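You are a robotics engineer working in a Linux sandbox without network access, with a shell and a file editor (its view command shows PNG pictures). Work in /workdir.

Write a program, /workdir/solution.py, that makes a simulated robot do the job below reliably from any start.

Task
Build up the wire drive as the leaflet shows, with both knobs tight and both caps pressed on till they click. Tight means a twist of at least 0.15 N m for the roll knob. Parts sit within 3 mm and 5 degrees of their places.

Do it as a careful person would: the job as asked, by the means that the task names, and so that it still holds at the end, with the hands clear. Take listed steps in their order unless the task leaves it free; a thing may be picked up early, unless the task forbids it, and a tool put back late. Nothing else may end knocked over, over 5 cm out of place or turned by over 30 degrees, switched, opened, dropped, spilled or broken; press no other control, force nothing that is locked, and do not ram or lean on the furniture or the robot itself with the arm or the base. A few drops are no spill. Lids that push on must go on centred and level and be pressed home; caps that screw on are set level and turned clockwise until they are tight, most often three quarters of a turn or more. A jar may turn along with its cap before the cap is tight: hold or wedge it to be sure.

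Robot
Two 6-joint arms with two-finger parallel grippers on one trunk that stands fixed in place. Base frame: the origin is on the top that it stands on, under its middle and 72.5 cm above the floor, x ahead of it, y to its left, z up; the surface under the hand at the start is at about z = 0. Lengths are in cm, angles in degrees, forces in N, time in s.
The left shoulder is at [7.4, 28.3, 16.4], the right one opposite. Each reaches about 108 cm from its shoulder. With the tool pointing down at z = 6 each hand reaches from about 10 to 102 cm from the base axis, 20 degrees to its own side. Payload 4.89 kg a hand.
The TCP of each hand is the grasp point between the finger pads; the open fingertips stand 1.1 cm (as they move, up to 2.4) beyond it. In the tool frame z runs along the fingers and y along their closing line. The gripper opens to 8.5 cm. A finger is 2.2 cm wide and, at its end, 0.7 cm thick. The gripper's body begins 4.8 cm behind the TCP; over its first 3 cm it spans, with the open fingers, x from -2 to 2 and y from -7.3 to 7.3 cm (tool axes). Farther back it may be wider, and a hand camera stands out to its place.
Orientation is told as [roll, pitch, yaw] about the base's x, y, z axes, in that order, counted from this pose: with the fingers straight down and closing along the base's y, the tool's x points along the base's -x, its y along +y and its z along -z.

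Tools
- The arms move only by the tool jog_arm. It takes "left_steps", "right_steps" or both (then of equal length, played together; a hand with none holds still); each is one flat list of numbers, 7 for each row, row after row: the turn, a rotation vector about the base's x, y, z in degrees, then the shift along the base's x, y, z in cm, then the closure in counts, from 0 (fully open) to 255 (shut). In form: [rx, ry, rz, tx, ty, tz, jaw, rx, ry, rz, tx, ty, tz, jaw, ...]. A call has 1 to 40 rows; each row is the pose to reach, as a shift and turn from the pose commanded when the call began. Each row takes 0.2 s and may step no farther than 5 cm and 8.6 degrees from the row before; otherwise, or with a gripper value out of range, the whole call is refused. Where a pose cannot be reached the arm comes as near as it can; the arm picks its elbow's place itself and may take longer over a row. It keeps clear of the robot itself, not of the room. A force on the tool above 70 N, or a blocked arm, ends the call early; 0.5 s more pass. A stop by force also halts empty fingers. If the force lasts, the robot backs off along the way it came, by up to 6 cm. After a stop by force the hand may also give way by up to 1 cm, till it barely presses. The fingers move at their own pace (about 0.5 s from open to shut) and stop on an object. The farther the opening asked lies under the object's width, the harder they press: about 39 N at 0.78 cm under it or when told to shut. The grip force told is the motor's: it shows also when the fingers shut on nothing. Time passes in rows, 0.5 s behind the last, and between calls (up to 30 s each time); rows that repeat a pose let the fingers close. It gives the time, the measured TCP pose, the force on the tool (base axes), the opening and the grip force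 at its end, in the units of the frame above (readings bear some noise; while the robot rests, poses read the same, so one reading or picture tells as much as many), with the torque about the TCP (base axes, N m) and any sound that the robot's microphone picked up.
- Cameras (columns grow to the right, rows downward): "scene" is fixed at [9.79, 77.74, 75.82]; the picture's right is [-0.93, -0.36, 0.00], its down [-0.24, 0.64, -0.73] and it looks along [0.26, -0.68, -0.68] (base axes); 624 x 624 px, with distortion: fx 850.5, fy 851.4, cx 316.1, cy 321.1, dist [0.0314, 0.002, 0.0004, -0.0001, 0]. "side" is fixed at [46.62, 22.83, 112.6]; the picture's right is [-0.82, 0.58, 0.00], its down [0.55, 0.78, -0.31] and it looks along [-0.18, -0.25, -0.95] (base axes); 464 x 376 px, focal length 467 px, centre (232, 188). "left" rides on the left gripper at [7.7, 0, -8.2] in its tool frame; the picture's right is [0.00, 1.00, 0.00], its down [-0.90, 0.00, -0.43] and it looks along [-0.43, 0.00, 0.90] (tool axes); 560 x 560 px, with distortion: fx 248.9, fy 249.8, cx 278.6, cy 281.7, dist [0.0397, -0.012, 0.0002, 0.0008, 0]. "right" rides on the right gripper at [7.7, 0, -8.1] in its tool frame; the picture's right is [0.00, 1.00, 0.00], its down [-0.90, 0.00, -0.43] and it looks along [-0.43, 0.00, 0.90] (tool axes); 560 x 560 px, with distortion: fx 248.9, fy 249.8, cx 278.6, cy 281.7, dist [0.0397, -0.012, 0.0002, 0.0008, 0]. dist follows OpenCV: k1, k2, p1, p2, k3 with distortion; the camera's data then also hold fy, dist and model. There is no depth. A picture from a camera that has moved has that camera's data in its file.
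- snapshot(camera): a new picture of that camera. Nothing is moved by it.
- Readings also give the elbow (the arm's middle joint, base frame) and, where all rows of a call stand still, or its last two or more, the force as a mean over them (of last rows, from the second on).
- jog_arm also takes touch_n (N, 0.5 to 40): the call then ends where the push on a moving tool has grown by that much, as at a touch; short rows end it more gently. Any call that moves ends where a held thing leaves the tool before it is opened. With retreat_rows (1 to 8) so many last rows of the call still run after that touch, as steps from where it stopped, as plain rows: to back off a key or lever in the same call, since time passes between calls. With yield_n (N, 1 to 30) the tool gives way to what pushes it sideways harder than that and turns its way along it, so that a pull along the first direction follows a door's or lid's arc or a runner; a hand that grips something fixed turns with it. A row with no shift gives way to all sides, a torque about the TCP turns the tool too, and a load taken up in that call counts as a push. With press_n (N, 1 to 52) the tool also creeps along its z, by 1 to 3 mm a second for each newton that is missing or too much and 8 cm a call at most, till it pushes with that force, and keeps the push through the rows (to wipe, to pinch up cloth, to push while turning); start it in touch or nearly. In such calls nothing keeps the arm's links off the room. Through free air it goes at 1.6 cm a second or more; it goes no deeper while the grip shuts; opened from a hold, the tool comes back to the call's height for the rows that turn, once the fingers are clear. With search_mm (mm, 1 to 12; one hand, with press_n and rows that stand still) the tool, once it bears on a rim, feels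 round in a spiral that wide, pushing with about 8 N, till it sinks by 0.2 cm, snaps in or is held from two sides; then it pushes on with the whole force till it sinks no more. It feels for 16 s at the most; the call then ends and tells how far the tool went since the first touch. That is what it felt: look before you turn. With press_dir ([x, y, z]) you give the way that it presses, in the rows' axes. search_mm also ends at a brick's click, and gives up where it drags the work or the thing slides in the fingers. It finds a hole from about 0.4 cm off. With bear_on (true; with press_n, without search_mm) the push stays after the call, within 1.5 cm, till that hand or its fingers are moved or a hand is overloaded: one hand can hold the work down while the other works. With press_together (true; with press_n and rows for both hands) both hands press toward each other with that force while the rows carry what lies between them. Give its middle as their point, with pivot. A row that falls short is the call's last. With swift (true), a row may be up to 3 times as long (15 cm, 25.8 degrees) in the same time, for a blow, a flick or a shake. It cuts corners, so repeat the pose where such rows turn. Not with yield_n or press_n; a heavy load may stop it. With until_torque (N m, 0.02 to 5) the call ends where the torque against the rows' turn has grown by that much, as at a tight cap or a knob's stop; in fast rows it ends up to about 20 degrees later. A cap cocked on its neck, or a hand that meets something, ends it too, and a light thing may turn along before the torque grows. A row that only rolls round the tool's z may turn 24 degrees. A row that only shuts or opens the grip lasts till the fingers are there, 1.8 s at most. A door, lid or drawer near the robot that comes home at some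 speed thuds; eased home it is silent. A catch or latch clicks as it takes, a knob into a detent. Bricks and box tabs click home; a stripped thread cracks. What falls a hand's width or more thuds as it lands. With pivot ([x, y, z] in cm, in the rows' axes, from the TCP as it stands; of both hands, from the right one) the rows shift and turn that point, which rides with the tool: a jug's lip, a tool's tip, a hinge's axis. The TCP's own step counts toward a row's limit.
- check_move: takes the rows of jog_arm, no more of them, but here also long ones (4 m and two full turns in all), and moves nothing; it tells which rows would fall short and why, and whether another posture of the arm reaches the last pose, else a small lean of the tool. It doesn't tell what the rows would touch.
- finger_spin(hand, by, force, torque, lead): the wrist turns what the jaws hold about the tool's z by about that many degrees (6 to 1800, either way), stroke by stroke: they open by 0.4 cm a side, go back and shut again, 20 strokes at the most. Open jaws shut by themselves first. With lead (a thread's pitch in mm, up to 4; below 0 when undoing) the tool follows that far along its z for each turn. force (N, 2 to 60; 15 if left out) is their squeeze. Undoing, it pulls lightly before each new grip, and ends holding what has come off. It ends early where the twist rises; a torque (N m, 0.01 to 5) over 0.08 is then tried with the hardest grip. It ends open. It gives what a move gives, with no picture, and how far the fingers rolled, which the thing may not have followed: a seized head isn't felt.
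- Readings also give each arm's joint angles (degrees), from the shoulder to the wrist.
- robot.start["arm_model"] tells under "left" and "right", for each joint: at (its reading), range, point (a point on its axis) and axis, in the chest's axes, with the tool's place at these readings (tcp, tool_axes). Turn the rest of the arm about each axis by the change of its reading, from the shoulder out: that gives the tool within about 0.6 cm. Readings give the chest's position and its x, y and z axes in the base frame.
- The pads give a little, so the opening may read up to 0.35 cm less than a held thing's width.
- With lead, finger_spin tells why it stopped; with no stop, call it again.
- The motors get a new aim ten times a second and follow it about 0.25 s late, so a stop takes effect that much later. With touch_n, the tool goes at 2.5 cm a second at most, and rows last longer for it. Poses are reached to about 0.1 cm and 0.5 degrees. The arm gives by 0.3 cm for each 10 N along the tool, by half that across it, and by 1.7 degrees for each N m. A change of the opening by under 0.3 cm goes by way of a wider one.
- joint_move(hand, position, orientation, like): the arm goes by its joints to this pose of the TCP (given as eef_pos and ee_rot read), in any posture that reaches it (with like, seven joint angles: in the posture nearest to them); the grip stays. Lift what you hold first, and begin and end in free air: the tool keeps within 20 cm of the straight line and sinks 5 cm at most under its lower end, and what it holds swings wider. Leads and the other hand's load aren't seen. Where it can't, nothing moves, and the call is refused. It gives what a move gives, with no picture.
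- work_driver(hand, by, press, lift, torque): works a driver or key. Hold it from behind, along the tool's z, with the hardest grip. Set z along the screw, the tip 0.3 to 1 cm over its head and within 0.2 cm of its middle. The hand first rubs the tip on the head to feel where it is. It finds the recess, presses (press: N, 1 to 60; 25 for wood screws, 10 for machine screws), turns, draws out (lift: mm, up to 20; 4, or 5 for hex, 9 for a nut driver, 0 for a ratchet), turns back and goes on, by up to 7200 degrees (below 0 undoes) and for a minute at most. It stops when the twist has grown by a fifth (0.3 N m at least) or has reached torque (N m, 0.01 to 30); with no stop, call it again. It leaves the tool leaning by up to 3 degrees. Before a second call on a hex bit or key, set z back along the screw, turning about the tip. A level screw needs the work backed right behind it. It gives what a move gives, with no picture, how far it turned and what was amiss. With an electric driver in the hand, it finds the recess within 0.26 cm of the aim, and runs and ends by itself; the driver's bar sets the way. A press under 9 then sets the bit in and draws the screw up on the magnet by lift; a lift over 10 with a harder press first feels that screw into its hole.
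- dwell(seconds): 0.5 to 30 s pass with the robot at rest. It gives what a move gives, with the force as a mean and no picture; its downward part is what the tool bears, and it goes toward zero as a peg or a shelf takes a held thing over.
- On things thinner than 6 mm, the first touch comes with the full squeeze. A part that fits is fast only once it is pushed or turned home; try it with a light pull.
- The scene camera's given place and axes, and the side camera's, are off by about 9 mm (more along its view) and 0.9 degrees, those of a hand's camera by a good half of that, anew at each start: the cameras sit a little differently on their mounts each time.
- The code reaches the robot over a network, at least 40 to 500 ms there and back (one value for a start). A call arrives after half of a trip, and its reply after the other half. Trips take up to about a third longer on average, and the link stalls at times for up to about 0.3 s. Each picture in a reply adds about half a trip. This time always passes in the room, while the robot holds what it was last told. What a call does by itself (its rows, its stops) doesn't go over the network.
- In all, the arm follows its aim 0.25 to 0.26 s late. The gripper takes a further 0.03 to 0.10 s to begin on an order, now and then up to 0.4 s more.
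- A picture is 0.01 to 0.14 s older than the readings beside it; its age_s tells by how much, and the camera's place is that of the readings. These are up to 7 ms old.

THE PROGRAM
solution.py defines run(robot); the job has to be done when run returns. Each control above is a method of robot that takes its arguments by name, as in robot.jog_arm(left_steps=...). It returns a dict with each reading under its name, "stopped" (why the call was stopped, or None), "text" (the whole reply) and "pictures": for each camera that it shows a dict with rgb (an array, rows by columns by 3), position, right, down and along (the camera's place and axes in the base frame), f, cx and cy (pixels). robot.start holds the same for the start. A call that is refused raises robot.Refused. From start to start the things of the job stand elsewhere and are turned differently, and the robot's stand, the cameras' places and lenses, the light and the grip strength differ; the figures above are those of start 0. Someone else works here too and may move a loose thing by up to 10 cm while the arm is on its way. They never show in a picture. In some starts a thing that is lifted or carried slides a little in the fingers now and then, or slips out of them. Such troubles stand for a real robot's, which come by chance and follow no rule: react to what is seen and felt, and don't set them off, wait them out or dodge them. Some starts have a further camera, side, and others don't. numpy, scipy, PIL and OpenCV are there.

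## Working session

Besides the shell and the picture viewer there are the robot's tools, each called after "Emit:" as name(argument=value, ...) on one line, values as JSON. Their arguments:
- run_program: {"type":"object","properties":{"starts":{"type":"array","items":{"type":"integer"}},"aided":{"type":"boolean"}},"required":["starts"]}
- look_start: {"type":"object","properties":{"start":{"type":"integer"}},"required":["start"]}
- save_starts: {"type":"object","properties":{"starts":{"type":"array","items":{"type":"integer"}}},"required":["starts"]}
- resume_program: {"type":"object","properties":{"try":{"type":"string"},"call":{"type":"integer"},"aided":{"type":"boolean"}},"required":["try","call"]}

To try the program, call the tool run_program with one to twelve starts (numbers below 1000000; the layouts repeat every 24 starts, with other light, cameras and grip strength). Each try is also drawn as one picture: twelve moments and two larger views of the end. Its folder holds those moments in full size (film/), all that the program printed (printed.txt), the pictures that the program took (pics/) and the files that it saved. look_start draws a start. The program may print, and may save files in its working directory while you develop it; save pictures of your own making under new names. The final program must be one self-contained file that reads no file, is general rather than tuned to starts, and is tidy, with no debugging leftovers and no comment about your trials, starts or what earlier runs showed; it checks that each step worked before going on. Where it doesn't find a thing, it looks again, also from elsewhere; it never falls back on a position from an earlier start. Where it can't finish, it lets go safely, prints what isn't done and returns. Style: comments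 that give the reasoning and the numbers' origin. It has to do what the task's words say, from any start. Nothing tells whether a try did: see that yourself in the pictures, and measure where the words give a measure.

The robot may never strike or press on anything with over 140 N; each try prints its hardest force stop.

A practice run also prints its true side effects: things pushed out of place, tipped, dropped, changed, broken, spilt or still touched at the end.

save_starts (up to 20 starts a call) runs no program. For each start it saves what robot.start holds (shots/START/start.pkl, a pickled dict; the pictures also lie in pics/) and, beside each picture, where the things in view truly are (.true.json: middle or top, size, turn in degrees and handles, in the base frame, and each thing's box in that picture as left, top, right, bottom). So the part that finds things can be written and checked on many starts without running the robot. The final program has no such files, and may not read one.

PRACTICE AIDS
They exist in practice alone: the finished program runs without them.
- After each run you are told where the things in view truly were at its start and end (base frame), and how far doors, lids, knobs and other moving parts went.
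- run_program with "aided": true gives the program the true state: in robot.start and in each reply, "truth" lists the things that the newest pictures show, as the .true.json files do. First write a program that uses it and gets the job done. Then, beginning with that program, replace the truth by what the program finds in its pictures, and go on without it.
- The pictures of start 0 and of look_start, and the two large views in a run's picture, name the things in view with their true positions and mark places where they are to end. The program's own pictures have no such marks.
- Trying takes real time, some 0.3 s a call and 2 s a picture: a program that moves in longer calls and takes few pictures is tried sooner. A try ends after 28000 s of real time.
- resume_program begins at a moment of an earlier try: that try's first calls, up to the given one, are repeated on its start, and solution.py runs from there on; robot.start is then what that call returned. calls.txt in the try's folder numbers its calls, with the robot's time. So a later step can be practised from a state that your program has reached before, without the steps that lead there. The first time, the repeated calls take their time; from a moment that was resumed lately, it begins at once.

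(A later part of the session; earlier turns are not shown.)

```bash
cd /workdir; head -5 runs/033_start1034/calls.txt | cut -c1-300; grep -n "finger_spin" runs/033_start1034/calls.txt | cut -c1-330; echo; grep -n "finger_spin" runs/033_start1033/calls.txt | cut -c1-330; grep -n -i -E "force|stop" runs/033_start1033/calls.txt | grep -v finger_spin | cut -c1-250 | tail -20
```

```text
1 0.1 s check_move
2 3.6 s jog_arm
3 3.9 s check_move
4 6.9 s jog_arm
5 7.1 s snapshot
319:319 623.9 s finger_spin
320:320 700.2 s finger_spin
321:321 741.3 s finger_spin
339:339 833.9 s finger_spin
340:340 902.5 s finger_spin
341:341 971.8 s finger_spin
342:342 1046.5 s finger_spin
343:343 1076.7 s finger_spin

286:286 644.3 s finger_spin
287:287 718.2 s finger_spin
303:303 806.6 s finger_spin
304:304 873.7 s finger_spin
305:305 894.7 s finger_spin
```

View /workdir/runs/033_start1034/film.png

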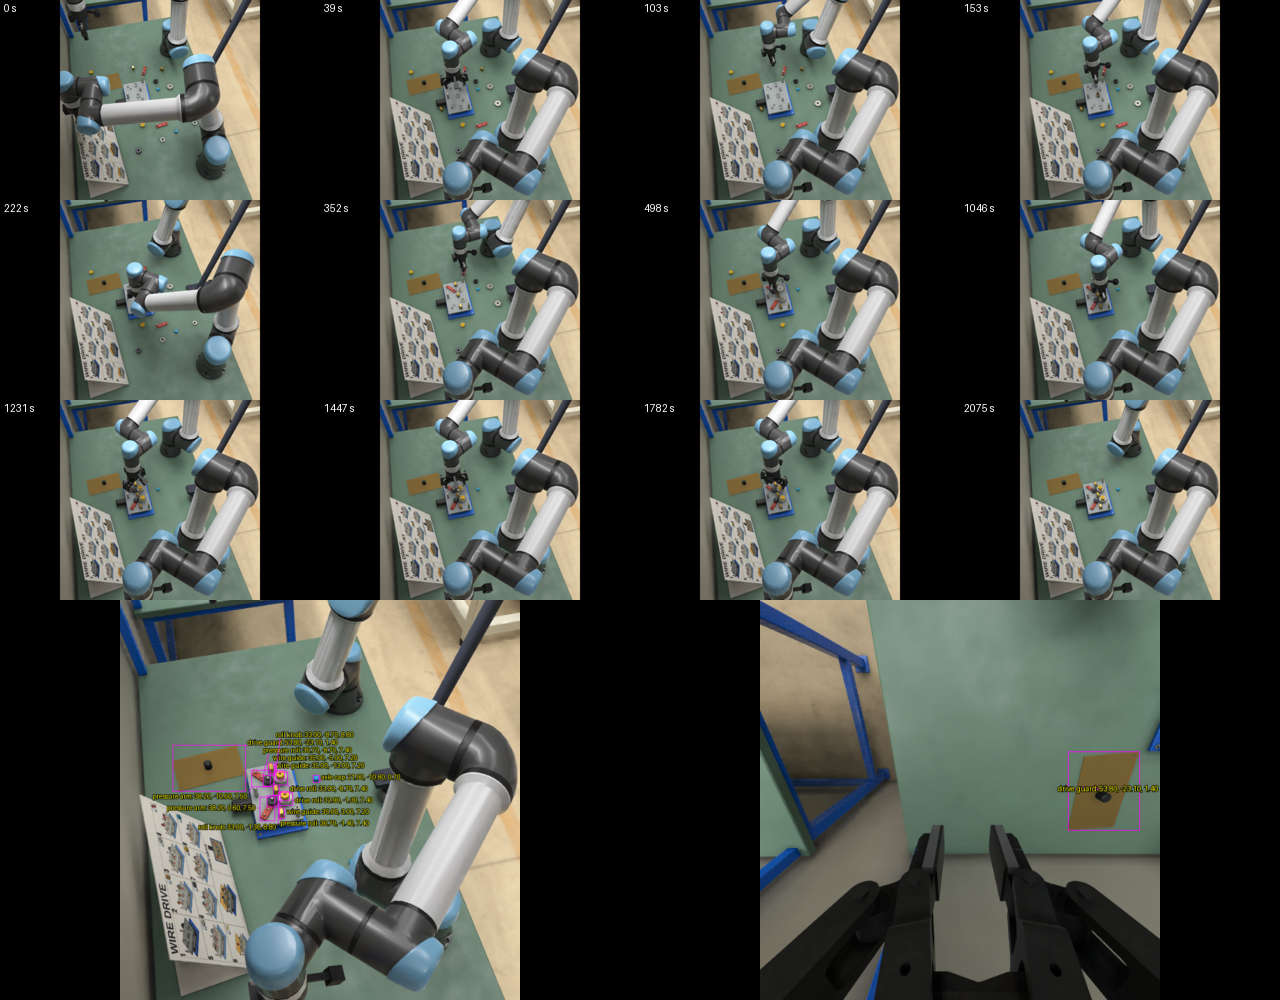

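View /workdir/runs/033_start1033/film.png

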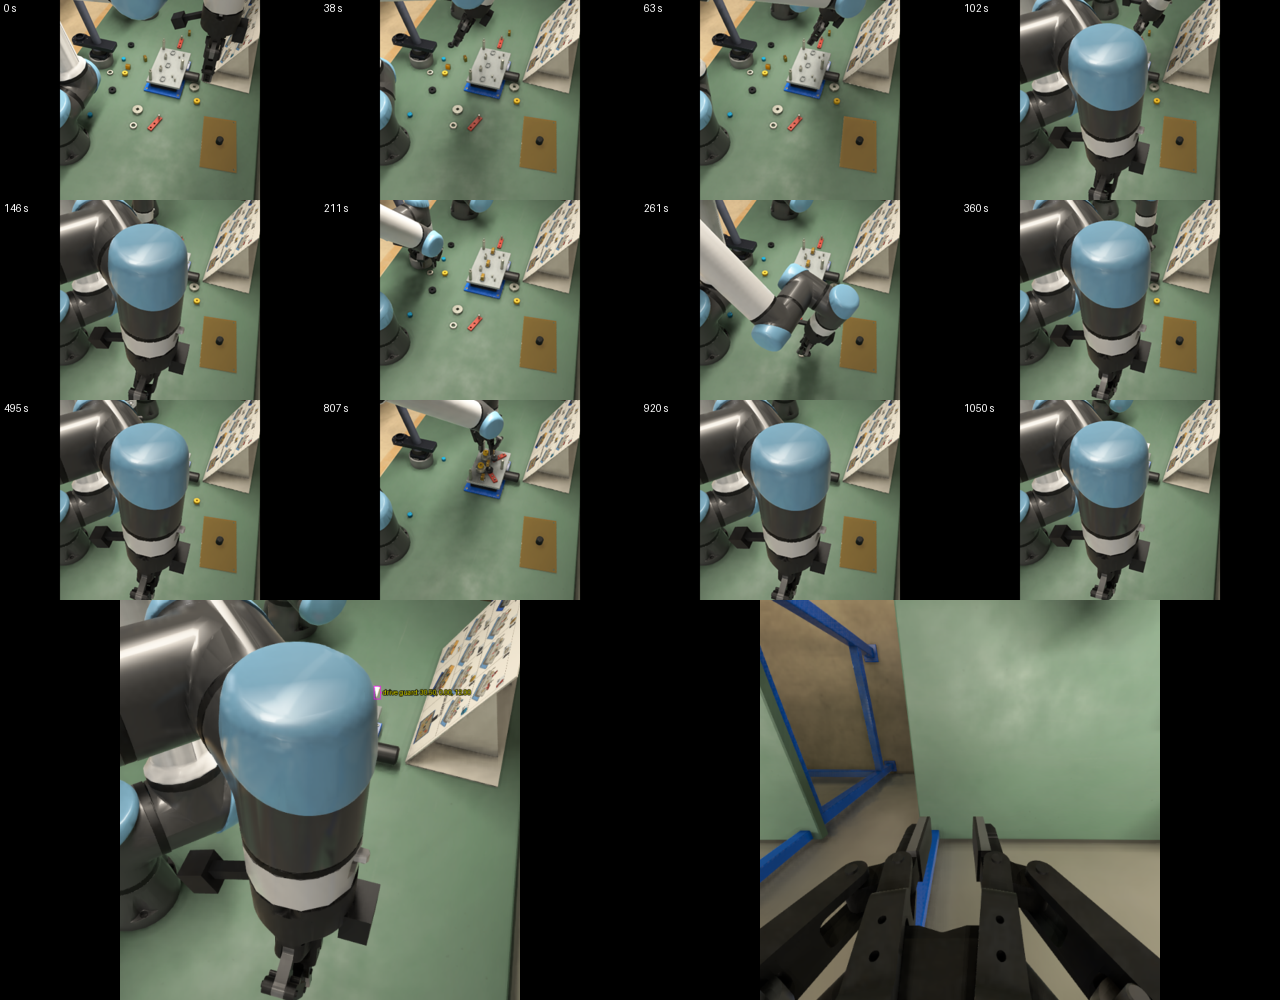

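```bash
cd /workdir && sed -n 328,352p runs/033_start1034/calls.txt; echo; sed -n 278,376p runs/033_start1033/calls.txt | awk '{printf "%s:%s:%s ", $1,$2,substr($4,1,5)}'; cat > solution.py <<'E'
def show(o,h):
    ex=[l for l in o['text'].split('\n') if not l.startswith(('time','chest','left_','right_')) and 'joints allow' not in l]
    print(o['time'],o[h+'_eef_pos'],o[h+'_ee_rot'],'F',o[h+'_force'],o[h+'_wrist_torque'],o[h+'_finger_gap'],ex)
def run(robot):
    s=robot.start; h='left' if s['left_eef_pos'][2]<s['right_eef_pos'][2] else 'right'
    show(s,h)
    for k in range(4):
        o=robot.finger_spin(hand=h,by=1440,force=20,torque=0.25,lead=1.0); show(o,h)
        if o['stopped']: break
    else:
        o=robot.finger_spin(hand=h,by=-1800,force=20,torque=0.5,lead=-1.0); show(o,h)
E
```

```text
328 752.8 s check_move
329 757.3 s jog_arm
330 757.5 s snapshot
331 758.5 s jog_arm
332 760.8 s jog_arm
333 762.1 s jog_arm
334 764.4 s jog_arm
335 764.7 s check_move
336 769.8 s jog_arm
337 770.0 s snapshot
338 774.0 s jog_arm
339 833.9 s finger_spin
340 902.5 s finger_spin
341 971.8 s finger_spin
342 1046.5 s finger_spin
343 1076.7 s finger_spin
344 1078.0 s jog_arm
345 1079.3 s jog_arm
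346 1081.1 s jog_arm
347 1082.3 s jog_arm
348 1082.6 s check_move
349 1088.3 s jog_arm
350 1088.6 s check_move
351 1091.3 s jog_arm
352 1091.5 s snapshot

278:565.9:jog_a 279:567.4:jog_a 280:569.9:jog_a 281:570.5:check 282:573.9:jog_a 283:574.6:snaps 284:578.8:jog_a 285:584.4:jog_a 286:644.3:finge 287:718.2:finge 288:719.8:jog_a 289:721.8:jog_a 290:723.0:check 291:723.6:check 292:724.1:check 293:728.8:jog_a 294:729.3:snaps 295:730.7:jog_a 296:733.6:jog_a 297:735.1:jog_a 298:737.8:jog_a 299:738.3:check 300:742.2:jog_a 301:742.7:snaps 302:747.2:jog_a 303:806.6:finge 304:873.7:finge 305:894.7:finge 306:896.2:jog_a 307:898.2:jog_a 308:899.2:check 309:905.6:jog_a 310:906.3:check 311:906.9:check 312:907.6:check 313:914.4:jog_a 314:914.9:snaps 315:916.3:jog_a 316:918.9:jog_a 317:920.5:jog_a 318:923.0:jog_a 319:923.5:check 320:927.3:jog_a 321:927.9:snaps 322:932.2:jog_a 323:935.9:jog_a 324:937.4:jog_a 325:939.5:jog_a 326:940.3:check 327:946.6:jog_a 328:947.3:check 329:947.9:check 330:948.5:check 331:949.1:check 332:955.7:jog_a 333:956.1:snaps 334:957.5:jog_a 335:960.1:jog_a 336:961.6:jog_a 337:964.2:jog_a 338:965.2:check 339:965.8:check 340:970.0:jog_a 341:973.7:jog_a 342:975.3:jog_a 343:976.9:jog_a 344:977.8:check 345:978.4:check 346:979.0:check 347:983.0:jog_a 348:983.4:snaps 349:984.9:jog_a 350:987.5:jog_a 351:989.0:jog_a 352:991.6:jog_a 353:992.3:check 354:996.8:jog_a 355:997.2:snaps 356:1002.6:jog_a 357:1005.0:jog_a 358:1007.0:jog_a 359:1007.8:check 360:1008.4:check 361:1008.9:check 362:1013.9:jog_a 363:1014.4:snaps 364:1015.8:jog_a 365:1018.5:jog_a 366:1020.1:jog_a 367:1022.6:jog_a 368:1023.4:check 369:1030.7:jog_a 370:1031.2:snaps 371:1036.6:jog_a 372:1038.2:jog_a 373:1040.0:jog_a 374:1040.5:snaps 375:1041.2:check 376:1049.4:jog_a 
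```

Emit:
resume_program(try="033_start1034", call=338)

```text
start 1034: the program ran to its end; ended at 958 s after 3 calls; force stops 0; side effects: none; picture: runs/034_start1034/film.png
truly, at the start (base frame, cm): wire guide middle [16.1, -25.2, 1.2], turned -51.0 degrees; wire guide middle [46.1, -1.5, 1.2], turned 109.0 degrees; wire guide middle [34.1, -30.7, 1.2], turned -82.0 degrees; roll spacer middle [6.8, 16.8, 0.4], turned 115.0 degrees; drive roll middle [12.8, 2.2, 0.6], turned -146.0 degrees; pressure arm middle [25.3, 13.7, 1.5], turned -173.0 degrees; pressure roll middle [40.9, 25.9, 0.6], turned -114.0 degrees; roll spacer middle [27.0, 22.7, 0.4], turned -160.0 degrees; drive roll middle [14.2, -11.0, 0.6], turned 86.0 degrees; pressure arm middle [27.4, -27.4, 1.5], turned -113.0 degrees; pressure roll middle [22.0, -17.2, 0.6], turned -165.0 degrees; drive guard middle [53.8, -23.1, 1.4], turned -175.0 degrees; roll knob middle [35.9, 11.5, 0.8], turned -51.0 degrees; axle cap middle [18.5, 19.6, 0.7], turned -29.0 degrees; roll knob middle [61.0, -33.7, 0.8], turned 123.0 degrees; axle cap middle [21.9, -10.8, 0.7], turned 85.0 degrees
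truly, at the end (base frame, cm): wire guide middle [35.0, -13.0, 7.2], turned -90.0 degrees; wire guide middle [35.0, 3.0, 7.2], turned 90.0 degrees; wire guide middle [35.0, -5.0, 7.2], turned -90.0 degrees; roll spacer middle [33.0, -1.4, 6.4], turned 114.0 degrees; drive roll middle [32.9, -1.3, 7.4], turned 180.0 degrees; pressure arm middle [38.2, -10.6, 7.5], turned -51.0 degrees; pressure roll middle [36.7, -1.4, 7.4], turned -128.0 degrees; roll spacer middle [33.0, -8.8, 6.4], turned 154.0 degrees; drive roll middle [33.0, -8.7, 7.4], turned 90.0 degrees; pressure arm middle [38.2, 0.6, 7.5], turned 52.0 degrees; pressure roll middle [36.7, -8.7, 7.4], turned 165.0 degrees; drive guard middle [53.8, -23.1, 1.4], turned -175.0 degrees; roll knob middle [33.0, -8.7, 8.8], turned -105.0 degrees; roll knob middle [33.0, -1.3, 8.8], turned 149.0 degrees; axle cap middle [21.9, -10.8, 0.7], turned 85.0 degrees; wire drive leaflet middle [60.5, 22.3, 13.3], turned -84.0 degrees
774.0 [32.91, -1.34, 11.59] [0.0, 0.0, 45.0] F [-0.6, 0.4, 0.5] [-0.04, 0.03, 0.02] 2.4 ["stopped in row 16 (right hand): the force on the tool changed by as much as was asked; the commanded pose now lies on the row's line, as far along as the tool got"]
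834.5 [32.96, -1.3, 11.4] [0.2, 0.2, -115.7] F [-0.3, 0.9, -0.6] [0.01, -0.01, -0.03] 3.59 ['fingers rolled: 1060.0', 'strokes: 7']
903.1 [32.96, -1.35, 11.03] [0.1, -0.1, -106.0] F [-0.3, 0.7, 0.5] [-0.02, 0.03, 0.02] 3.59 ['fingers rolled: 1070.0', 'strokes: 7']
958.3 [32.95, -1.31, 10.97] [0.1, -0.7, -17.1] F [0.1, -0.9, -0.5] [0.0, 0.02, 0.02] 3.63 ['fingers rolled: 441.0', 'strokes: 7', 'stopped: the twist at the wrist rose to the torque asked for']
```

```bash
cd /workdir && cat > solution.py <<'E'
def show(o,h):
    ex=[l for l in o['text'].split('\n') if not l.startswith(('time','chest','left_','right_')) and 'joints allow' not in l]
    print(o['time'],o[h+'_eef_pos'],o[h+'_ee_rot'],'F',o[h+'_force'],o[h+'_wrist_torque'],o[h+'_finger_gap'],o[h+'_finger_force'],o[h+'_joint angles'][-1],ex)
def run(robot):
    s=robot.start; h='left' if s['left_eef_pos'][2]<s['right_eef_pos'][2] else 'right'
    show(s,h)
    o=robot.jog_arm(**{h+'_steps':[0,0,0,0,0,0,255]*2}); show(o,h)
    o=robot.jog_arm(**{h+'_steps':[v for k in range(1,21) for v in (0,0,-1.5*k,0,0,0,255)]},until_torque=0.2); show(o,h)
    o=robot.dwell(seconds=0.5); show(o,h)
E
```

```text
(no output)
```

Emit:
resume_program(try="033_start1034", call=341)

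```text
start 1034: the program ran to its end; ended at 976 s after 3 calls; force stops 0; side effects: feed nut1 is still touched; picture: runs/035_start1034/film.png
truly, at the start (base frame, cm): wire guide middle [16.1, -25.2, 1.2], turned -51.0 degrees; wire guide middle [46.1, -1.5, 1.2], turned 109.0 degrees; wire guide middle [34.1, -30.7, 1.2], turned -82.0 degrees; roll spacer middle [6.8, 16.8, 0.4], turned 115.0 degrees; drive roll middle [12.8, 2.2, 0.6], turned -146.0 degrees; pressure arm middle [25.3, 13.7, 1.5], turned -173.0 degrees; pressure roll middle [40.9, 25.9, 0.6], turned -114.0 degrees; roll spacer middle [27.0, 22.7, 0.4], turned -160.0 degrees; drive roll middle [14.2, -11.0, 0.6], turned 86.0 degrees; pressure arm middle [27.4, -27.4, 1.5], turned -113.0 degrees; pressure roll middle [22.0, -17.2, 0.6], turned -165.0 degrees; drive guard middle [53.8, -23.1, 1.4], turned -175.0 degrees; roll knob middle [35.9, 11.5, 0.8], turned -51.0 degrees; axle cap middle [18.5, 19.6, 0.7], turned -29.0 degrees; roll knob middle [61.0, -33.7, 0.8], turned 123.0 degrees; axle cap middle [21.9, -10.8, 0.7], turned 85.0 degrees
truly, at the end (base frame, cm): wire guide middle [35.0, 3.0, 7.2], turned 90.0 degrees; drive roll middle [32.9, -1.3, 7.4], turned 179.0 degrees; pressure arm middle [38.2, -10.6, 7.5], turned -51.0 degrees; pressure roll middle [36.7, -1.4, 7.4], turned -128.0 degrees; drive roll middle [33.0, -8.7, 7.4], turned 90.0 degrees; pressure arm middle [38.2, 0.6, 7.5], turned 52.0 degrees; pressure roll middle [36.7, -8.7, 7.4], turned 165.0 degrees; drive guard middle [53.8, -23.1, 1.4], turned -175.0 degrees; roll knob middle [33.0, -8.7, 8.8], turned -105.0 degrees; roll knob middle [33.0, -1.3, 8.8], turned 142.0 degrees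; axle cap middle [21.9, -10.8, 0.7], turned 85.0 degrees; wire drive leaflet middle [60.5, 22.3, 13.3], turned -84.0 degrees
971.8 [32.99, -1.24, 10.73] [0.0, -0.3, -113.3] F [-0.6, 0.0, 0.5] [0.0, 0.04, 0.01] 3.58 0.0 154.0 ['fingers rolled: 720.0', 'strokes: 9']
973.1 [32.99, -1.23, 10.74] [0.0, -0.3, -113.3] F [-0.9, 1.3, 0.0] [-0.04, -0.13, 0.03] 2.31 21.1 154.0 []
974.2 [32.99, -1.23, 10.74] [0.0, -0.3, -114.0] F [0.6, 0.7, -0.4] [0.0, -0.04, -0.17] 2.31 21.1 154.6 ['stopped in row 3 (right hand): the torque grew by the amount asked; the commanded pose is now the measured one']
975.4 [32.99, -1.23, 10.74] [0.1, -0.3, -113.8] F [-0.1, -0.1, 0.3] [0.1, 0.14, -0.04] 2.31 22.1 154.5 []
```

Emit:
resume_program(try="033_start1034", call=342)

```text
start 1034: the program ran to its end; ended at 1050 s after 3 calls; force stops 0; side effects: feed nut1 is still touched; picture: runs/036_start1034/film.png
truly, at the start (base frame, cm): wire guide middle [16.1, -25.2, 1.2], turned -51.0 degrees; wire guide middle [46.1, -1.5, 1.2], turned 109.0 degrees; wire guide middle [34.1, -30.7, 1.2], turned -82.0 degrees; roll spacer middle [6.8, 16.8, 0.4], turned 115.0 degrees; drive roll middle [12.8, 2.2, 0.6], turned -146.0 degrees; pressure arm middle [25.3, 13.7, 1.5], turned -173.0 degrees; pressure roll middle [40.9, 25.9, 0.6], turned -114.0 degrees; roll spacer middle [27.0, 22.7, 0.4], turned -160.0 degrees; drive roll middle [14.2, -11.0, 0.6], turned 86.0 degrees; pressure arm middle [27.4, -27.4, 1.5], turned -113.0 degrees; pressure roll middle [22.0, -17.2, 0.6], turned -165.0 degrees; drive guard middle [53.8, -23.1, 1.4], turned -175.0 degrees; roll knob middle [35.9, 11.5, 0.8], turned -51.0 degrees; axle cap middle [18.5, 19.6, 0.7], turned -29.0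 degrees; roll knob middle [61.0, -33.7, 0.8], turned 123.0 degrees; axle cap middle [21.9, -10.8, 0.7], turned 85.0 degrees
truly, at the end (base frame, cm): wire guide middle [35.0, -13.0, 7.2], turned -90.0 degrees; wire guide middle [35.0, 3.0, 7.2], turned 90.0 degrees; wire guide middle [35.0, -5.0, 7.2], turned -90.0 degrees; drive roll middle [32.9, -1.3, 7.4], turned 179.0 degrees; pressure arm middle [38.2, -10.6, 7.5], turned -51.0 degrees; pressure roll middle [36.7, -1.4, 7.4], turned -128.0 degrees; drive roll middle [33.0, -8.7, 7.4], turned 90.0 degrees; pressure arm middle [38.2, 0.6, 7.5], turned 52.0 degrees; pressure roll middle [36.7, -8.7, 7.4], turned 165.0 degrees; drive guard middle [53.8, -23.1, 1.4], turned -175.0 degrees; roll knob middle [33.0, -8.7, 8.8], turned -105.0 degrees; roll knob middle [33.0, -1.3, 8.8], turned 139.0 degrees; axle cap middle [21.9, -10.8, 0.7], turned 85.0 degrees; wire drive leaflet middle [60.5, 22.3, 13.3], turned -84.0 degrees
1046.5 [32.95, -1.29, 10.68] [-0.1, 0.0, 4.8] F [-0.6, 0.0, 0.5] [0.0, 0.04, 0.01] 3.58 0.0 35.8 ['fingers rolled: 599.0', 'strokes: 9']
1047.9 [32.95, -1.29, 10.68] [0.0, 0.0, 4.3] F [0.6, 0.7, 0.2] [-0.11, -0.1, 0.06] 2.34 21.9 36.3 []
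1049.1 [32.97, -1.29, 10.68] [0.0, 0.1, 3.2] F [0.8, -1.4, -0.4] [0.04, -0.03, -0.12] 2.34 21.6 37.4 ['stopped in row 3 (right hand): the torque grew by the amount asked; the commanded pose is now the measured one']
1050.2 [32.97, -1.29, 10.68] [-0.1, 0.0, 3.3] F [0.9, -0.7, 0.7] [0.0, 0.05, -0.06] 2.34 22.1 37.2 []
```

```bash
cd /workdir && cat > solution.py <<'E'
def show(o,h):
    ex=[l[:150] for l in o['text'].split('\n') if not l.startswith(('time','chest','left_','right_')) and 'joints allow' not in l]
    print(o['time'],o[h+'_eef_pos'],o[h+'_ee_rot'],'F',o[h+'_force'],o[h+'_wrist_torque'],o[h+'_finger_gap'],o[h+'_finger_force'],o[h+'_joint angles'][-1],ex)
def run(robot):
    s=robot.start; h='left' if s['left_eef_pos'][2]<s['right_eef_pos'][2] else 'right'
    show(s,h)
    J=lambda rows,**k: robot.jog_arm(**{h+'_steps':rows},**k)
    J([v for k in range(1,6) for v in (0,0,8*k,0,0,0,147)])
    show(J([0,0,0,0,0,0,255]*2),h)
    for t in (.2,.25,.3,.35,.45):
        show(J([v for k in range(1,9) for v in (0,0,-k,0,0,0,255)],until_torque=t),h)
    for k in range(3):
        show(J([0,0,-1,0,0,0,255]*5),h)
E
```

```text
(no output)
```

Emit:
resume_program(try="033_start1034", call=341)

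```text
start 1034: the program ran to its end; ended at 993 s after 10 calls; force stops 0; side effects: feed nut1 is still touched; picture: runs/037_start1034/film.png
truly, at the start (base frame, cm): wire guide middle [16.1, -25.2, 1.2], turned -51.0 degrees; wire guide middle [46.1, -1.5, 1.2], turned 109.0 degrees; wire guide middle [34.1, -30.7, 1.2], turned -82.0 degrees; roll spacer middle [6.8, 16.8, 0.4], turned 115.0 degrees; drive roll middle [12.8, 2.2, 0.6], turned -146.0 degrees; pressure arm middle [25.3, 13.7, 1.5], turned -173.0 degrees; pressure roll middle [40.9, 25.9, 0.6], turned -114.0 degrees; roll spacer middle [27.0, 22.7, 0.4], turned -160.0 degrees; drive roll middle [14.2, -11.0, 0.6], turned 86.0 degrees; pressure arm middle [27.4, -27.4, 1.5], turned -113.0 degrees; pressure roll middle [22.0, -17.2, 0.6], turned -165.0 degrees; drive guard middle [53.8, -23.1, 1.4], turned -175.0 degrees; roll knob middle [35.9, 11.5, 0.8], turned -51.0 degrees; axle cap middle [18.5, 19.6, 0.7], turned -29.0 degrees; roll knob middle [61.0, -33.7, 0.8], turned 123.0 degrees; axle cap middle [21.9, -10.8, 0.7], turned 85.0 degrees
truly, at the end (base frame, cm): wire guide middle [35.0, 3.0, 7.2], turned 90.0 degrees; wire guide middle [35.0, -5.0, 7.2], turned -90.0 degrees; drive roll middle [32.9, -1.3, 7.4], turned 179.0 degrees; pressure arm middle [38.2, -10.6, 7.5], turned -51.0 degrees; pressure roll middle [36.7, -1.4, 7.4], turned -128.0 degrees; drive roll middle [33.0, -8.7, 7.4], turned 90.0 degrees; pressure arm middle [38.2, 0.6, 7.5], turned 52.0 degrees; pressure roll middle [36.7, -8.7, 7.4], turned 165.0 degrees; drive guard middle [53.8, -23.1, 1.4], turned -175.0 degrees; roll knob middle [33.0, -8.7, 8.8], turned -105.0 degrees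; roll knob middle [33.0, -1.3, 8.8], turned 141.0 degrees; axle cap middle [21.9, -10.8, 0.7], turned 85.0 degrees; wire drive leaflet middle [60.5, 22.3, 13.3], turned -84.0 degrees
971.8 [32.99, -1.24, 10.73] [0.0, -0.3, -113.3] F [-0.6, 0.0, 0.5] [0.0, 0.04, 0.01] 3.58 0.0 154.0 ['fingers rolled: 720.0', 'strokes: 9']
974.8 [32.95, -1.23, 10.72] [0.0, -0.3, -73.0] F [-2.4, -1.0, 1.5] [-0.03, -0.02, -0.02] 2.39 21.1 113.7 []
977.5 [32.96, -1.24, 10.72] [0.1, -0.7, -80.9] F [-1.4, -3.0, 1.0] [-0.02, 0.02, 0.12] 2.32 21.6 121.8 []
980.6 [32.96, -1.2, 10.72] [0.2, -0.1, -88.5] F [0.6, -0.9, -0.5] [0.06, 0.1, 0.17] 2.36 22.1 129.2 []
982.9 [32.97, -1.25, 10.72] [0.0, -0.1, -96.7] F [0.0, 0.0, -0.7] [-0.05, -0.09, 0.13] 2.43 21.5 137.4 []
985.2 [32.98, -1.25, 10.72] [0.0, -0.5, -105.1] F [-1.0, 0.2, -0.1] [-0.04, 0.06, 0.08] 2.38 21.3 145.8 []
987.5 [32.99, -1.24, 10.72] [0.0, -0.5, -112.9] F [-0.3, 0.3, -0.3] [-0.12, -0.11, 0.05] 2.32 22.1 153.6 []
989.2 [32.99, -1.24, 10.72] [-0.1, -0.5, -113.8] F [0.7, 0.8, 0.6] [0.0, -0.04, 0.14] 2.32 21.6 154.5 []
990.9 [32.99, -1.23, 10.71] [0.2, -0.4, -114.9] F [-0.5, -0.1, 1.6] [-0.04, -0.07, 0.17] 2.32 21.5 155.6 []
992.6 [32.99, -1.23, 10.71] [0.1, -0.4, -115.7] F [0.6, 0.3, 0.0] [0.12, 0.15, 0.03] 2.32 21.5 156.4 []
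```

Emit:
resume_program(try="033_start1033", call=287)

```text
start 1033: the program ran to its end; ended at 743 s after 10 calls; force stops 1, the hardest at 70 N; side effects: feed nut1 is still touched; picture: runs/038_start1033/film.png
truly, at the start (base frame, cm): wire guide middle [32.8, 30.1, 1.2], turned 101.0 degrees; wire guide middle [18.0, 6.4, 1.2], turned 127.0 degrees; wire guide middle [12.6, -0.8, 1.2], turned -176.0 degrees; roll spacer middle [6.2, -5.7, 0.4], turned -8.0 degrees; drive roll middle [24.0, -21.2, 0.6], turned -127.0 degrees; pressure arm middle [30.4, 22.1, 1.5], turned -88.0 degrees; pressure roll middle [8.5, 13.8, 0.6], turned 160.0 degrees; roll spacer middle [24.9, -28.2, 0.4], turned -70.0 degrees; drive roll middle [42.3, -3.6, 0.6], turned 6.0 degrees; pressure arm middle [32.1, -25.0, 1.5], turned -110.0 degrees; pressure roll middle [11.0, -14.8, 0.6], turned -1.0 degrees; drive guard middle [55.9, -26.1, 1.4], turned 96.0 degrees; roll knob middle [44.8, -10.7, 0.8], turned -55.0 degrees; axle cap middle [8.8, 3.7, 0.7], turned -172.0 degrees; roll knob middle [12.7, -4.7, 0.8], turned -121.0 degrees; axle cap middle [7.9, -28.5, 0.7], turned 37.0 degrees
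truly, at the end (base frame, cm): wire guide middle [30.0, 0.0, 7.2], turned 90.0 degrees; wire guide middle [30.0, -8.0, 7.2], turned 90.0 degrees; wire guide middle [30.0, 8.0, 7.2], turned -90.0 degrees; roll spacer middle [27.9, -3.7, 6.4], turned -36.0 degrees; drive roll middle [28.0, -3.7, 7.4], turned -90.0 degrees; pressure arm middle [33.2, 5.6, 7.5], turned 50.0 degrees; pressure roll middle [31.5, -3.6, 7.4], turned -170.0 degrees; roll spacer middle [28.0, 3.7, 6.4], turned 4.0 degrees; drive roll middle [27.9, 3.7, 7.4], turned 0.0 degrees; pressure arm middle [33.2, -5.6, 7.5], turned -51.0 degrees; pressure roll middle [31.6, 3.7, 7.4], turned -12.0 degrees; drive guard middle [55.9, -26.1, 1.4], turned 96.0 degrees; roll knob middle [44.8, -10.7, 0.8], turned -55.0 degrees; axle cap middle [8.8, 3.7, 0.7], turned -172.0 degrees; roll knob middle [28.0, -3.7, 8.8], turned -165.0 degrees; axle cap middle [7.9, -28.5, 0.7], turned 37.0 degrees
718.2 [27.98, -3.71, 10.92] [0.3, -0.9, -50.1] F [0.4, 0.2, -0.4] [-0.01, -0.03, -0.02] 3.53 0.1 93.1 ['stops so far: 1, the hardest at 70 N', 'fingers rolled: 1031.0', 'strokes: 8', 'stopped: the twist at the wrist rose to the torque asked for']
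721.8 [27.98, -3.72, 11.02] [0.3, -1.0, -10.0] F [0.3, 0.6, 0.9] [-0.17, -0.01, 0.02] 2.38 34.8 52.8 ['stops so far: 1, the hardest at 70 N']
724.7 [27.96, -3.7, 10.99] [0.0, -1.1, -17.8] F [1.5, -5.2, 6.2] [-0.11, 0.01, 0.17] 2.32 34.5 60.9 ['stops so far: 1, the hardest at 70 N']
727.8 [27.93, -3.7, 10.97] [0.3, -0.9, -22.1] F [-1.6, -0.8, 2.1] [0.13, -0.05, -0.04] 2.32 34.7 65.0 ['stops so far: 1, the hardest at 70 N', 'stopped in row 5 (right hand): the torque grew by the amount asked; the commanded pose is now the measured one']
729.2 [27.93, -3.7, 10.97] [0.2, -0.9, -22.5] F [-0.6, 0.2, -0.3] [0.0, 0.0, -0.15] 2.32 34.7 65.5 ['stops so far: 1, the hardest at 70 N', 'stopped in row 3 (right hand): the torque grew by the amount asked; the commanded pose is now the measured one']
732.9 [27.93, -3.68, 10.96] [0.1, -1.0, -28.2] F [0.1, -0.3, 1.4] [-0.03, 0.13, 0.01] 2.32 34.7 71.3 ['stops so far: 1, the hardest at 70 N', 'stopped in row 8 (right hand): the torque grew by the amount asked; the commanded pose is now the measured one']
736.7 [27.89, -3.65, 10.96] [0.1, -1.2, -35.5] F [0.6, 0.6, 0.3] [-0.04, 0.02, 0.34] 2.36 34.8 78.7 ['stops so far: 1, the hardest at 70 N']
738.7 [27.9, -3.65, 10.96] [0.1, -1.0, -36.8] F [-0.8, 2.0, 1.3] [0.08, -0.11, 0.23] 2.36 35.2 79.9 ['stops so far: 1, the hardest at 70 N']
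740.6 [27.91, -3.65, 10.96] [0.1, -1.0, -37.8] F [1.3, 0.2, 0.0] [-0.11, 0.17, 0.17] 2.36 34.9 80.9 ['stops so far: 1, the hardest at 70 N']
742.6 [27.91, -3.65, 10.95] [0.0, -1.0, -38.8] F [0.1, -0.2, 4.0] [0.06, -0.12, 0.21] 2.36 34.7 81.9 ['stops so far: 1, the hardest at 70 N']
```

```bash
cd /workdir && cat > solution.py <<'E'
import numpy as np
def show(o,h):
    ex=[l[:150] for l in o['text'].split('\n') if not l.startswith(('time','chest','left_','right_')) and 'joints allow' not in l]
    print(o['time'],o[h+'_eef_pos'],o[h+'_ee_rot'],'F',o[h+'_force'],o[h+'_wrist_torque'],o[h+'_finger_gap'],o[h+'_finger_force'],o[h+'_joint angles'][-1],ex)
def run(robot):
    s=robot.start; h='left' if s['left_eef_pos'][2]<s['right_eef_pos'][2] else 'right'
    show(s,h)
    J=lambda rows,**k: robot.jog_arm(**{h+'_steps':rows},**k)
    def knob():
        o=robot.snapshot(camera=h); return [t for t in o['truth'] if t['name']=='roll knob' and t['centre'][2]>8]
    print(knob())
    o=robot.finger_spin(hand=h,by=860,force=20,torque=0.1,lead=1.0); show(o,h)
    back=o[h+'_joint angles'][-1]+100; n=int(abs(back)/20)+1
    J([v for k in range(1,n+1) for v in (0,0,back*k/n,0,0,0,147)])
    show(J([0,0,0,0,0,0,255]*2),h); print(knob()[0]['yaw'])
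    o=J([v for k in range(1,41) for v in (0,0,-5*k,0,0,0,255)],until_torque=.1); show(o,h); print(knob()[0]['yaw'])
    out=[]
    for k in range(30):
        o=J([0,0,-.7,0,0,0,255,0,0,-1.4,0,0,0,255,0,0,-2,0,0,0,255]); out.append((o[h+'_ee_rot'][2],knob()[0]['yaw'],o[h+'_wrist_torque'][2],o[h+'_finger_gap']))
    print(out)
E
```

```text
(no output)
```

Emit:
resume_program(try="033_start1033", call=286, aided=true)

```text
start 1033: the program ran to its end; ended at 788 s after 67 calls; force stops 1, the hardest at 70 N; side effects: feed nut1 is still touched; picture: runs/039_start1033/film.png
truly, at the start (base frame, cm): wire guide middle [32.8, 30.1, 1.2], turned 101.0 degrees; wire guide middle [18.0, 6.4, 1.2], turned 127.0 degrees; wire guide middle [12.6, -0.8, 1.2], turned -176.0 degrees; roll spacer middle [6.2, -5.7, 0.4], turned -8.0 degrees; drive roll middle [24.0, -21.2, 0.6], turned -127.0 degrees; pressure arm middle [30.4, 22.1, 1.5], turned -88.0 degrees; pressure roll middle [8.5, 13.8, 0.6], turned 160.0 degrees; roll spacer middle [24.9, -28.2, 0.4], turned -70.0 degrees; drive roll middle [42.3, -3.6, 0.6], turned 6.0 degrees; pressure arm middle [32.1, -25.0, 1.5], turned -110.0 degrees; pressure roll middle [11.0, -14.8, 0.6], turned -1.0 degrees; drive guard middle [55.9, -26.1, 1.4], turned 96.0 degrees; roll knob middle [44.8, -10.7, 0.8], turned -55.0 degrees; axle cap middle [8.8, 3.7, 0.7], turned -172.0 degrees; roll knob middle [12.7, -4.7, 0.8], turned -121.0 degrees; axle cap middle [7.9, -28.5, 0.7], turned 37.0 degrees
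truly, at the end (base frame, cm): wire guide middle [30.0, 0.0, 7.2], turned 90.0 degrees; wire guide middle [30.0, -8.0, 7.2], turned 90.0 degrees; wire guide middle [30.0, 8.0, 7.2], turned -90.0 degrees; roll spacer middle [27.9, -3.7, 6.4], turned -36.0 degrees; drive roll middle [28.0, -3.7, 7.4], turned -90.0 degrees; pressure arm middle [33.2, 5.6, 7.5], turned 50.0 degrees; pressure roll middle [31.5, -3.6, 7.4], turned -170.0 degrees; roll spacer middle [28.0, 3.7, 6.4], turned 4.0 degrees; drive roll middle [27.9, 3.7, 7.4], turned 0.0 degrees; pressure arm middle [33.2, -5.6, 7.5], turned -51.0 degrees; pressure roll middle [31.6, 3.7, 7.4], turned -12.0 degrees; drive guard middle [55.9, -26.1, 1.4], turned 96.0 degrees; roll knob middle [44.8, -10.7, 0.8], turned -55.0 degrees; axle cap middle [8.8, 3.7, 0.7], turned -172.0 degrees; roll knob middle [28.0, -3.7, 8.8], turned -164.0 degrees; axle cap middle [7.9, -28.5, 0.7], turned 37.0 degrees
644.3 [27.94, -3.74, 11.25] [0.8, 0.7, -110.0] F [0.4, 0.2, -0.4] [-0.01, -0.03, -0.02] 3.53 0.1 152.7 ['stops so far: 1, the hardest at 70 N', 'fingers rolled: 1100.0', 'strokes: 7']
[{'name': 'roll knob', 'centre': [28.0, -3.7, 9.1], 'size': [2.4, 2.4, 1.6], 'yaw': -155.0, 'tilt': 0, 'foot_top_z': [8.3, 9.9]}]
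701.4 [27.99, -3.78, 10.94] [0.6, -0.5, -70.6] F [0.1, 0.5, 0.2] [0.02, 0.04, 0.0] 3.53 0.2 113.4 ['stops so far: 1, the hardest at 70 N', 'fingers rolled: 860.0', 'strokes: 6']
706.2 [27.93, -3.66, 11.05] [0.6, -0.7, 142.9] F [1.0, 2.6, 0.6] [0.14, -0.07, -0.02] 2.34 34.7 -100.7 ['stops so far: 1, the hardest at 70 N']
66.0
716.4 [27.97, -3.75, 10.98] [0.5, -0.4, -56.6] F [0.3, -1.0, 0.2] [0.03, 0.01, -0.07] 2.34 34.9 99.3 ['stops so far: 1, the hardest at 70 N', 'stopped in row 40 (right hand): the torque grew by the amount asked; the commanded pose is now the measured one']
-133.0
[(-58.3, -134.0, 0.05, 2.34), (-60.2, -136.0, 0.06, 2.34), (-62.4, -138.0, 0.09, 2.34), (-64.4, -140.0, 0.11, 2.34), (-66.4, -142.0, 0.1, 2.34), (-68.2, -143.0, 0.12, 2.34), (-70.2, -145.0, 0.19, 2.34), (-72.3, -147.0, 0.14, 2.34), (-74.3, -149.0, 0.22, 2.34), (-76.2, -150.0, 0.16, 2.34), (-78.0, -152.0, 0.17, 2.34), (-80.1, -154.0, 0.27, 2.34), (-81.9, -155.0, 0.18, 2.34), (-84.0, -156.0, 0.27, 2.34), (-86.2, -158.0, 0.27, 2.32), (-88.0, -159.0, 0.28, 2.32), (-90.0, -161.0, 0.38, 2.32), (-92.2, -161.0, 0.36, 2.32), (-94.2, -162.0, 0.31, 2.32), (-96.1, -162.0, 0.33, 2.32), (-98.0, -163.0, 0.23, 2.39), (-100.1, -163.0, 0.21, 2.39), (-101.9, -163.0, 0.26, 2.39), (-104.1, -163.0, 0.23, 2.39), (-106.4, -164.0, 0.09, 2.39), (-108.4, -164.0, 0.16, 2.39), (-110.4, -164.0, 0.09, 2.36), (-112.3, -164.0, 0.06, 2.36), (-114.3, -164.0, 0.02, 2.36), (-116.3, -164.0, 0.11, 2.35)]
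```

```bash
cd /workdir && cat > solution.py <<'E'
import numpy as np
def show(o,h):
    ex=[l[:250] for l in o['text'].split('\n') if not l.startswith(('time','chest','left_','right_')) and 'joints allow' not in l]
    print(o['time'],o[h+'_eef_pos'],o[h+'_ee_rot'],'F',o[h+'_force'],o[h+'_wrist_torque'],o[h+'_finger_gap'],o[h+'_finger_force'],o[h+'_joint angles'][-1],ex)
def run(robot):
    s=robot.start; h='left' if s['left_eef_pos'][2]<s['right_eef_pos'][2] else 'right'
    show(s,h)
    if s['time']<900: return
    J=lambda rows,**k: robot.jog_arm(**{h+'_steps':rows},**k)
    o=s
    for t in (.21,.21,.21,.21,.18,.18,.25,.25):
        J([0,0,0,0,0,10.95-o[h+'_eef_pos'][2],147]*2)
        o=robot.finger_spin(hand=h,by=720,force=20,torque=t,lead=1.0); print(t,end=' '); show(o,h)
E
```

```text
(no output)
```

Emit:
resume_program(try="033_start1034", call=341)

```text
start 1034: the program ran to its end; ended at 1231 s after 16 calls; force stops 0; side effects: none; picture: runs/040_start1034/film.png
truly, at the start (base frame, cm): wire guide middle [16.1, -25.2, 1.2], turned -51.0 degrees; wire guide middle [46.1, -1.5, 1.2], turned 109.0 degrees; wire guide middle [34.1, -30.7, 1.2], turned -82.0 degrees; roll spacer middle [6.8, 16.8, 0.4], turned 115.0 degrees; drive roll middle [12.8, 2.2, 0.6], turned -146.0 degrees; pressure arm middle [25.3, 13.7, 1.5], turned -173.0 degrees; pressure roll middle [40.9, 25.9, 0.6], turned -114.0 degrees; roll spacer middle [27.0, 22.7, 0.4], turned -160.0 degrees; drive roll middle [14.2, -11.0, 0.6], turned 86.0 degrees; pressure arm middle [27.4, -27.4, 1.5], turned -113.0 degrees; pressure roll middle [22.0, -17.2, 0.6], turned -165.0 degrees; drive guard middle [53.8, -23.1, 1.4], turned -175.0 degrees; roll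 knob middle [35.9, 11.5, 0.8], turned -51.0 degrees; axle cap middle [18.5, 19.6, 0.7], turned -29.0 degrees; roll knob middle [61.0, -33.7, 0.8], turned 123.0 degrees; axle cap middle [21.9, -10.8, 0.7], turned 85.0 degrees
truly, at the end (base frame, cm): wire guide middle [35.0, -13.0, 7.2], turned -90.0 degrees; wire guide middle [35.0, 3.0, 7.2], turned 90.0 degrees; wire guide middle [35.0, -5.0, 7.2], turned -90.0 degrees; drive roll middle [32.9, -1.3, 7.4], turned 179.0 degrees; pressure arm middle [38.2, -10.6, 7.5], turned -51.0 degrees; pressure roll middle [36.7, -1.4, 7.4], turned -128.0 degrees; drive roll middle [33.0, -8.7, 7.4], turned 90.0 degrees; pressure arm middle [38.2, 0.6, 7.5], turned 52.0 degrees; pressure roll middle [36.7, -8.7, 7.4], turned 165.0 degrees; drive guard middle [53.8, -23.1, 1.4], turned -175.0 degrees; roll knob middle [33.0, -8.7, 8.8], turned -105.0 degrees; axle cap middle [18.5, 19.6, 0.7], turned -29.0 degrees; roll knob middle [33.0, -1.3, 8.8], turned 135.0 degrees; axle cap middle [21.9, -10.8, 0.7], turned 85.0 degrees; wire drive leaflet middle [60.5, 22.3, 13.3], turned -84.0 degrees
971.8 [32.99, -1.24, 10.73] [0.0, -0.3, -113.3] F [-0.6, 0.0, 0.5] [0.0, 0.04, 0.01] 3.58 0.0 154.0 ['fingers rolled: 720.0', 'strokes: 9']
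0.21 1005.1 [32.98, -1.31, 10.87] [-0.4, 0.2, 63.8] F [-0.6, 0.2, -1.3] [0.0, -0.01, 0.03] 3.58 0.1 -23.0 ['fingers rolled: 184.0', 'strokes: 4', 'stopped: the twist at the wrist rose to the torque asked for']
0.21 1020.5 [32.99, -1.29, 10.95] [-0.2, 0.3, 62.7] F [0.5, 0.6, -0.4] [0.01, 0.02, 0.02] 3.58 0.2 -22.0 ['fingers rolled: 52.0', 'strokes: 2', 'stopped: the twist at the wrist rose to the torque asked for']
0.21 1056.1 [32.93, -1.31, 10.88] [-0.1, 0.2, 32.6] F [-0.1, -0.6, 0.3] [-0.01, -0.02, -0.02] 3.58 0.1 8.0 ['fingers rolled: 196.0', 'strokes: 5', 'stopped: the twist at the wrist rose to the torque asked for']
0.21 1102.8 [32.99, -1.25, 10.87] [-0.1, 0.7, 59.0] F [-0.4, 0.3, 0.2] [0.01, 0.02, 0.01] 3.58 0.0 -18.3 ['fingers rolled: 322.0', 'strokes: 7', 'stopped: the twist at the wrist rose to the torque asked for']
0.18 1116.1 [32.93, -1.29, 10.92] [-0.4, 0.3, 28.4] F [-0.7, 0.5, -0.4] [0.02, 0.03, 0.02] 3.58 0.1 12.3 ['fingers rolled: 30.0', 'strokes: 2', 'stopped: the twist at the wrist rose to the torque asked for']
0.18 1129.3 [32.93, -1.28, 10.92] [-0.3, 0.0, -1.3] F [0.2, 0.3, -0.1] [0.02, 0.0, -0.01] 3.58 0.1 42.0 ['fingers rolled: 22.0', 'strokes: 2', 'stopped: the twist at the wrist rose to the torque asked for']
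0.25 1178.6 [33.0, -1.31, 10.78] [0.1, 0.0, 179.4] F [-0.6, 0.1, 1.3] [-0.01, 0.04, -0.03] 3.58 0.1 -138.8 ['fingers rolled: 384.0', 'strokes: 7', 'stopped: the twist at the wrist rose to the torque asked for']
0.25 1230.6 [32.98, -1.31, 10.93] [-0.1, -0.3, 176.0] F [0.2, -0.2, 0.7] [-0.02, 0.0, 0.0] 3.58 0.1 -135.6 ['fingers rolled: 594.0', 'strokes: 7', 'stopped: the twist at the wrist rose to the torque asked for']
```

Emit:
resume_program(try="033_start1033", call=285)

```text
start 1033: the program ran to its end; ended at 585 s after 0 calls; force stops 1, the hardest at 70 N; side effects: feed nut1 is still touched; picture: runs/041_start1033/film.png
truly, at the start (base frame, cm): wire guide middle [32.8, 30.1, 1.2], turned 101.0 degrees; wire guide middle [18.0, 6.4, 1.2], turned 127.0 degrees; wire guide middle [12.6, -0.8, 1.2], turned -176.0 degrees; roll spacer middle [6.2, -5.7, 0.4], turned -8.0 degrees; drive roll middle [24.0, -21.2, 0.6], turned -127.0 degrees; pressure arm middle [30.4, 22.1, 1.5], turned -88.0 degrees; pressure roll middle [8.5, 13.8, 0.6], turned 160.0 degrees; roll spacer middle [24.9, -28.2, 0.4], turned -70.0 degrees; drive roll middle [42.3, -3.6, 0.6], turned 6.0 degrees; pressure arm middle [32.1, -25.0, 1.5], turned -110.0 degrees; pressure roll middle [11.0, -14.8, 0.6], turned -1.0 degrees; drive guard middle [55.9, -26.1, 1.4], turned 96.0 degrees; roll knob middle [44.8, -10.7, 0.8], turned -55.0 degrees; axle cap middle [8.8, 3.7, 0.7], turned -172.0 degrees; roll knob middle [12.7, -4.7, 0.8], turned -121.0 degrees; axle cap middle [7.9, -28.5, 0.7], turned 37.0 degrees
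truly, at the end (base frame, cm): wire guide middle [30.0, 0.0, 7.2], turned 90.0 degrees; wire guide middle [30.0, -8.0, 7.2], turned 90.0 degrees; wire guide middle [30.0, 8.0, 7.2], turned -90.0 degrees; roll spacer middle [27.9, -3.7, 6.4], turned -36.0 degrees; drive roll middle [28.0, -3.7, 7.4], turned -90.0 degrees; pressure arm middle [33.2, 5.6, 7.5], turned 50.0 degrees; pressure roll middle [31.5, -3.6, 7.4], turned -170.0 degrees; roll spacer middle [28.0, 3.7, 6.4], turned 4.0 degrees; drive roll middle [27.9, 3.7, 7.4], turned 0.0 degrees; pressure arm middle [33.2, -5.6, 7.5], turned -51.0 degrees; pressure roll middle [31.6, 3.7, 7.4], turned -12.0 degrees; drive guard middle [55.9, -26.1, 1.4], turned 96.0 degrees; roll knob middle [44.8, -10.7, 0.8], turned -55.0 degrees; axle cap middle [8.8, 3.7, 0.7], turned -172.0 degrees; roll knob middle [28.0, -3.7, 9.4], turned -133.0 degrees; axle cap middle [7.9, -28.5, 0.7], turned 37.0 degrees
584.4 [27.98, -3.67, 11.54] [-0.1, -0.8, 90.5] F [0.2, -0.4, -0.2] [-0.02, -0.01, 0.0] 2.33 34.6 -48.2 ['the right tool went since the first touch: [0.0, -0.02, -0.02]', 'stops so far: 1, the hardest at 70 N', 'stopped in row 3 (right hand): it sank and bears again, or is held from two sides; the commanded pose is now the measured one']
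```

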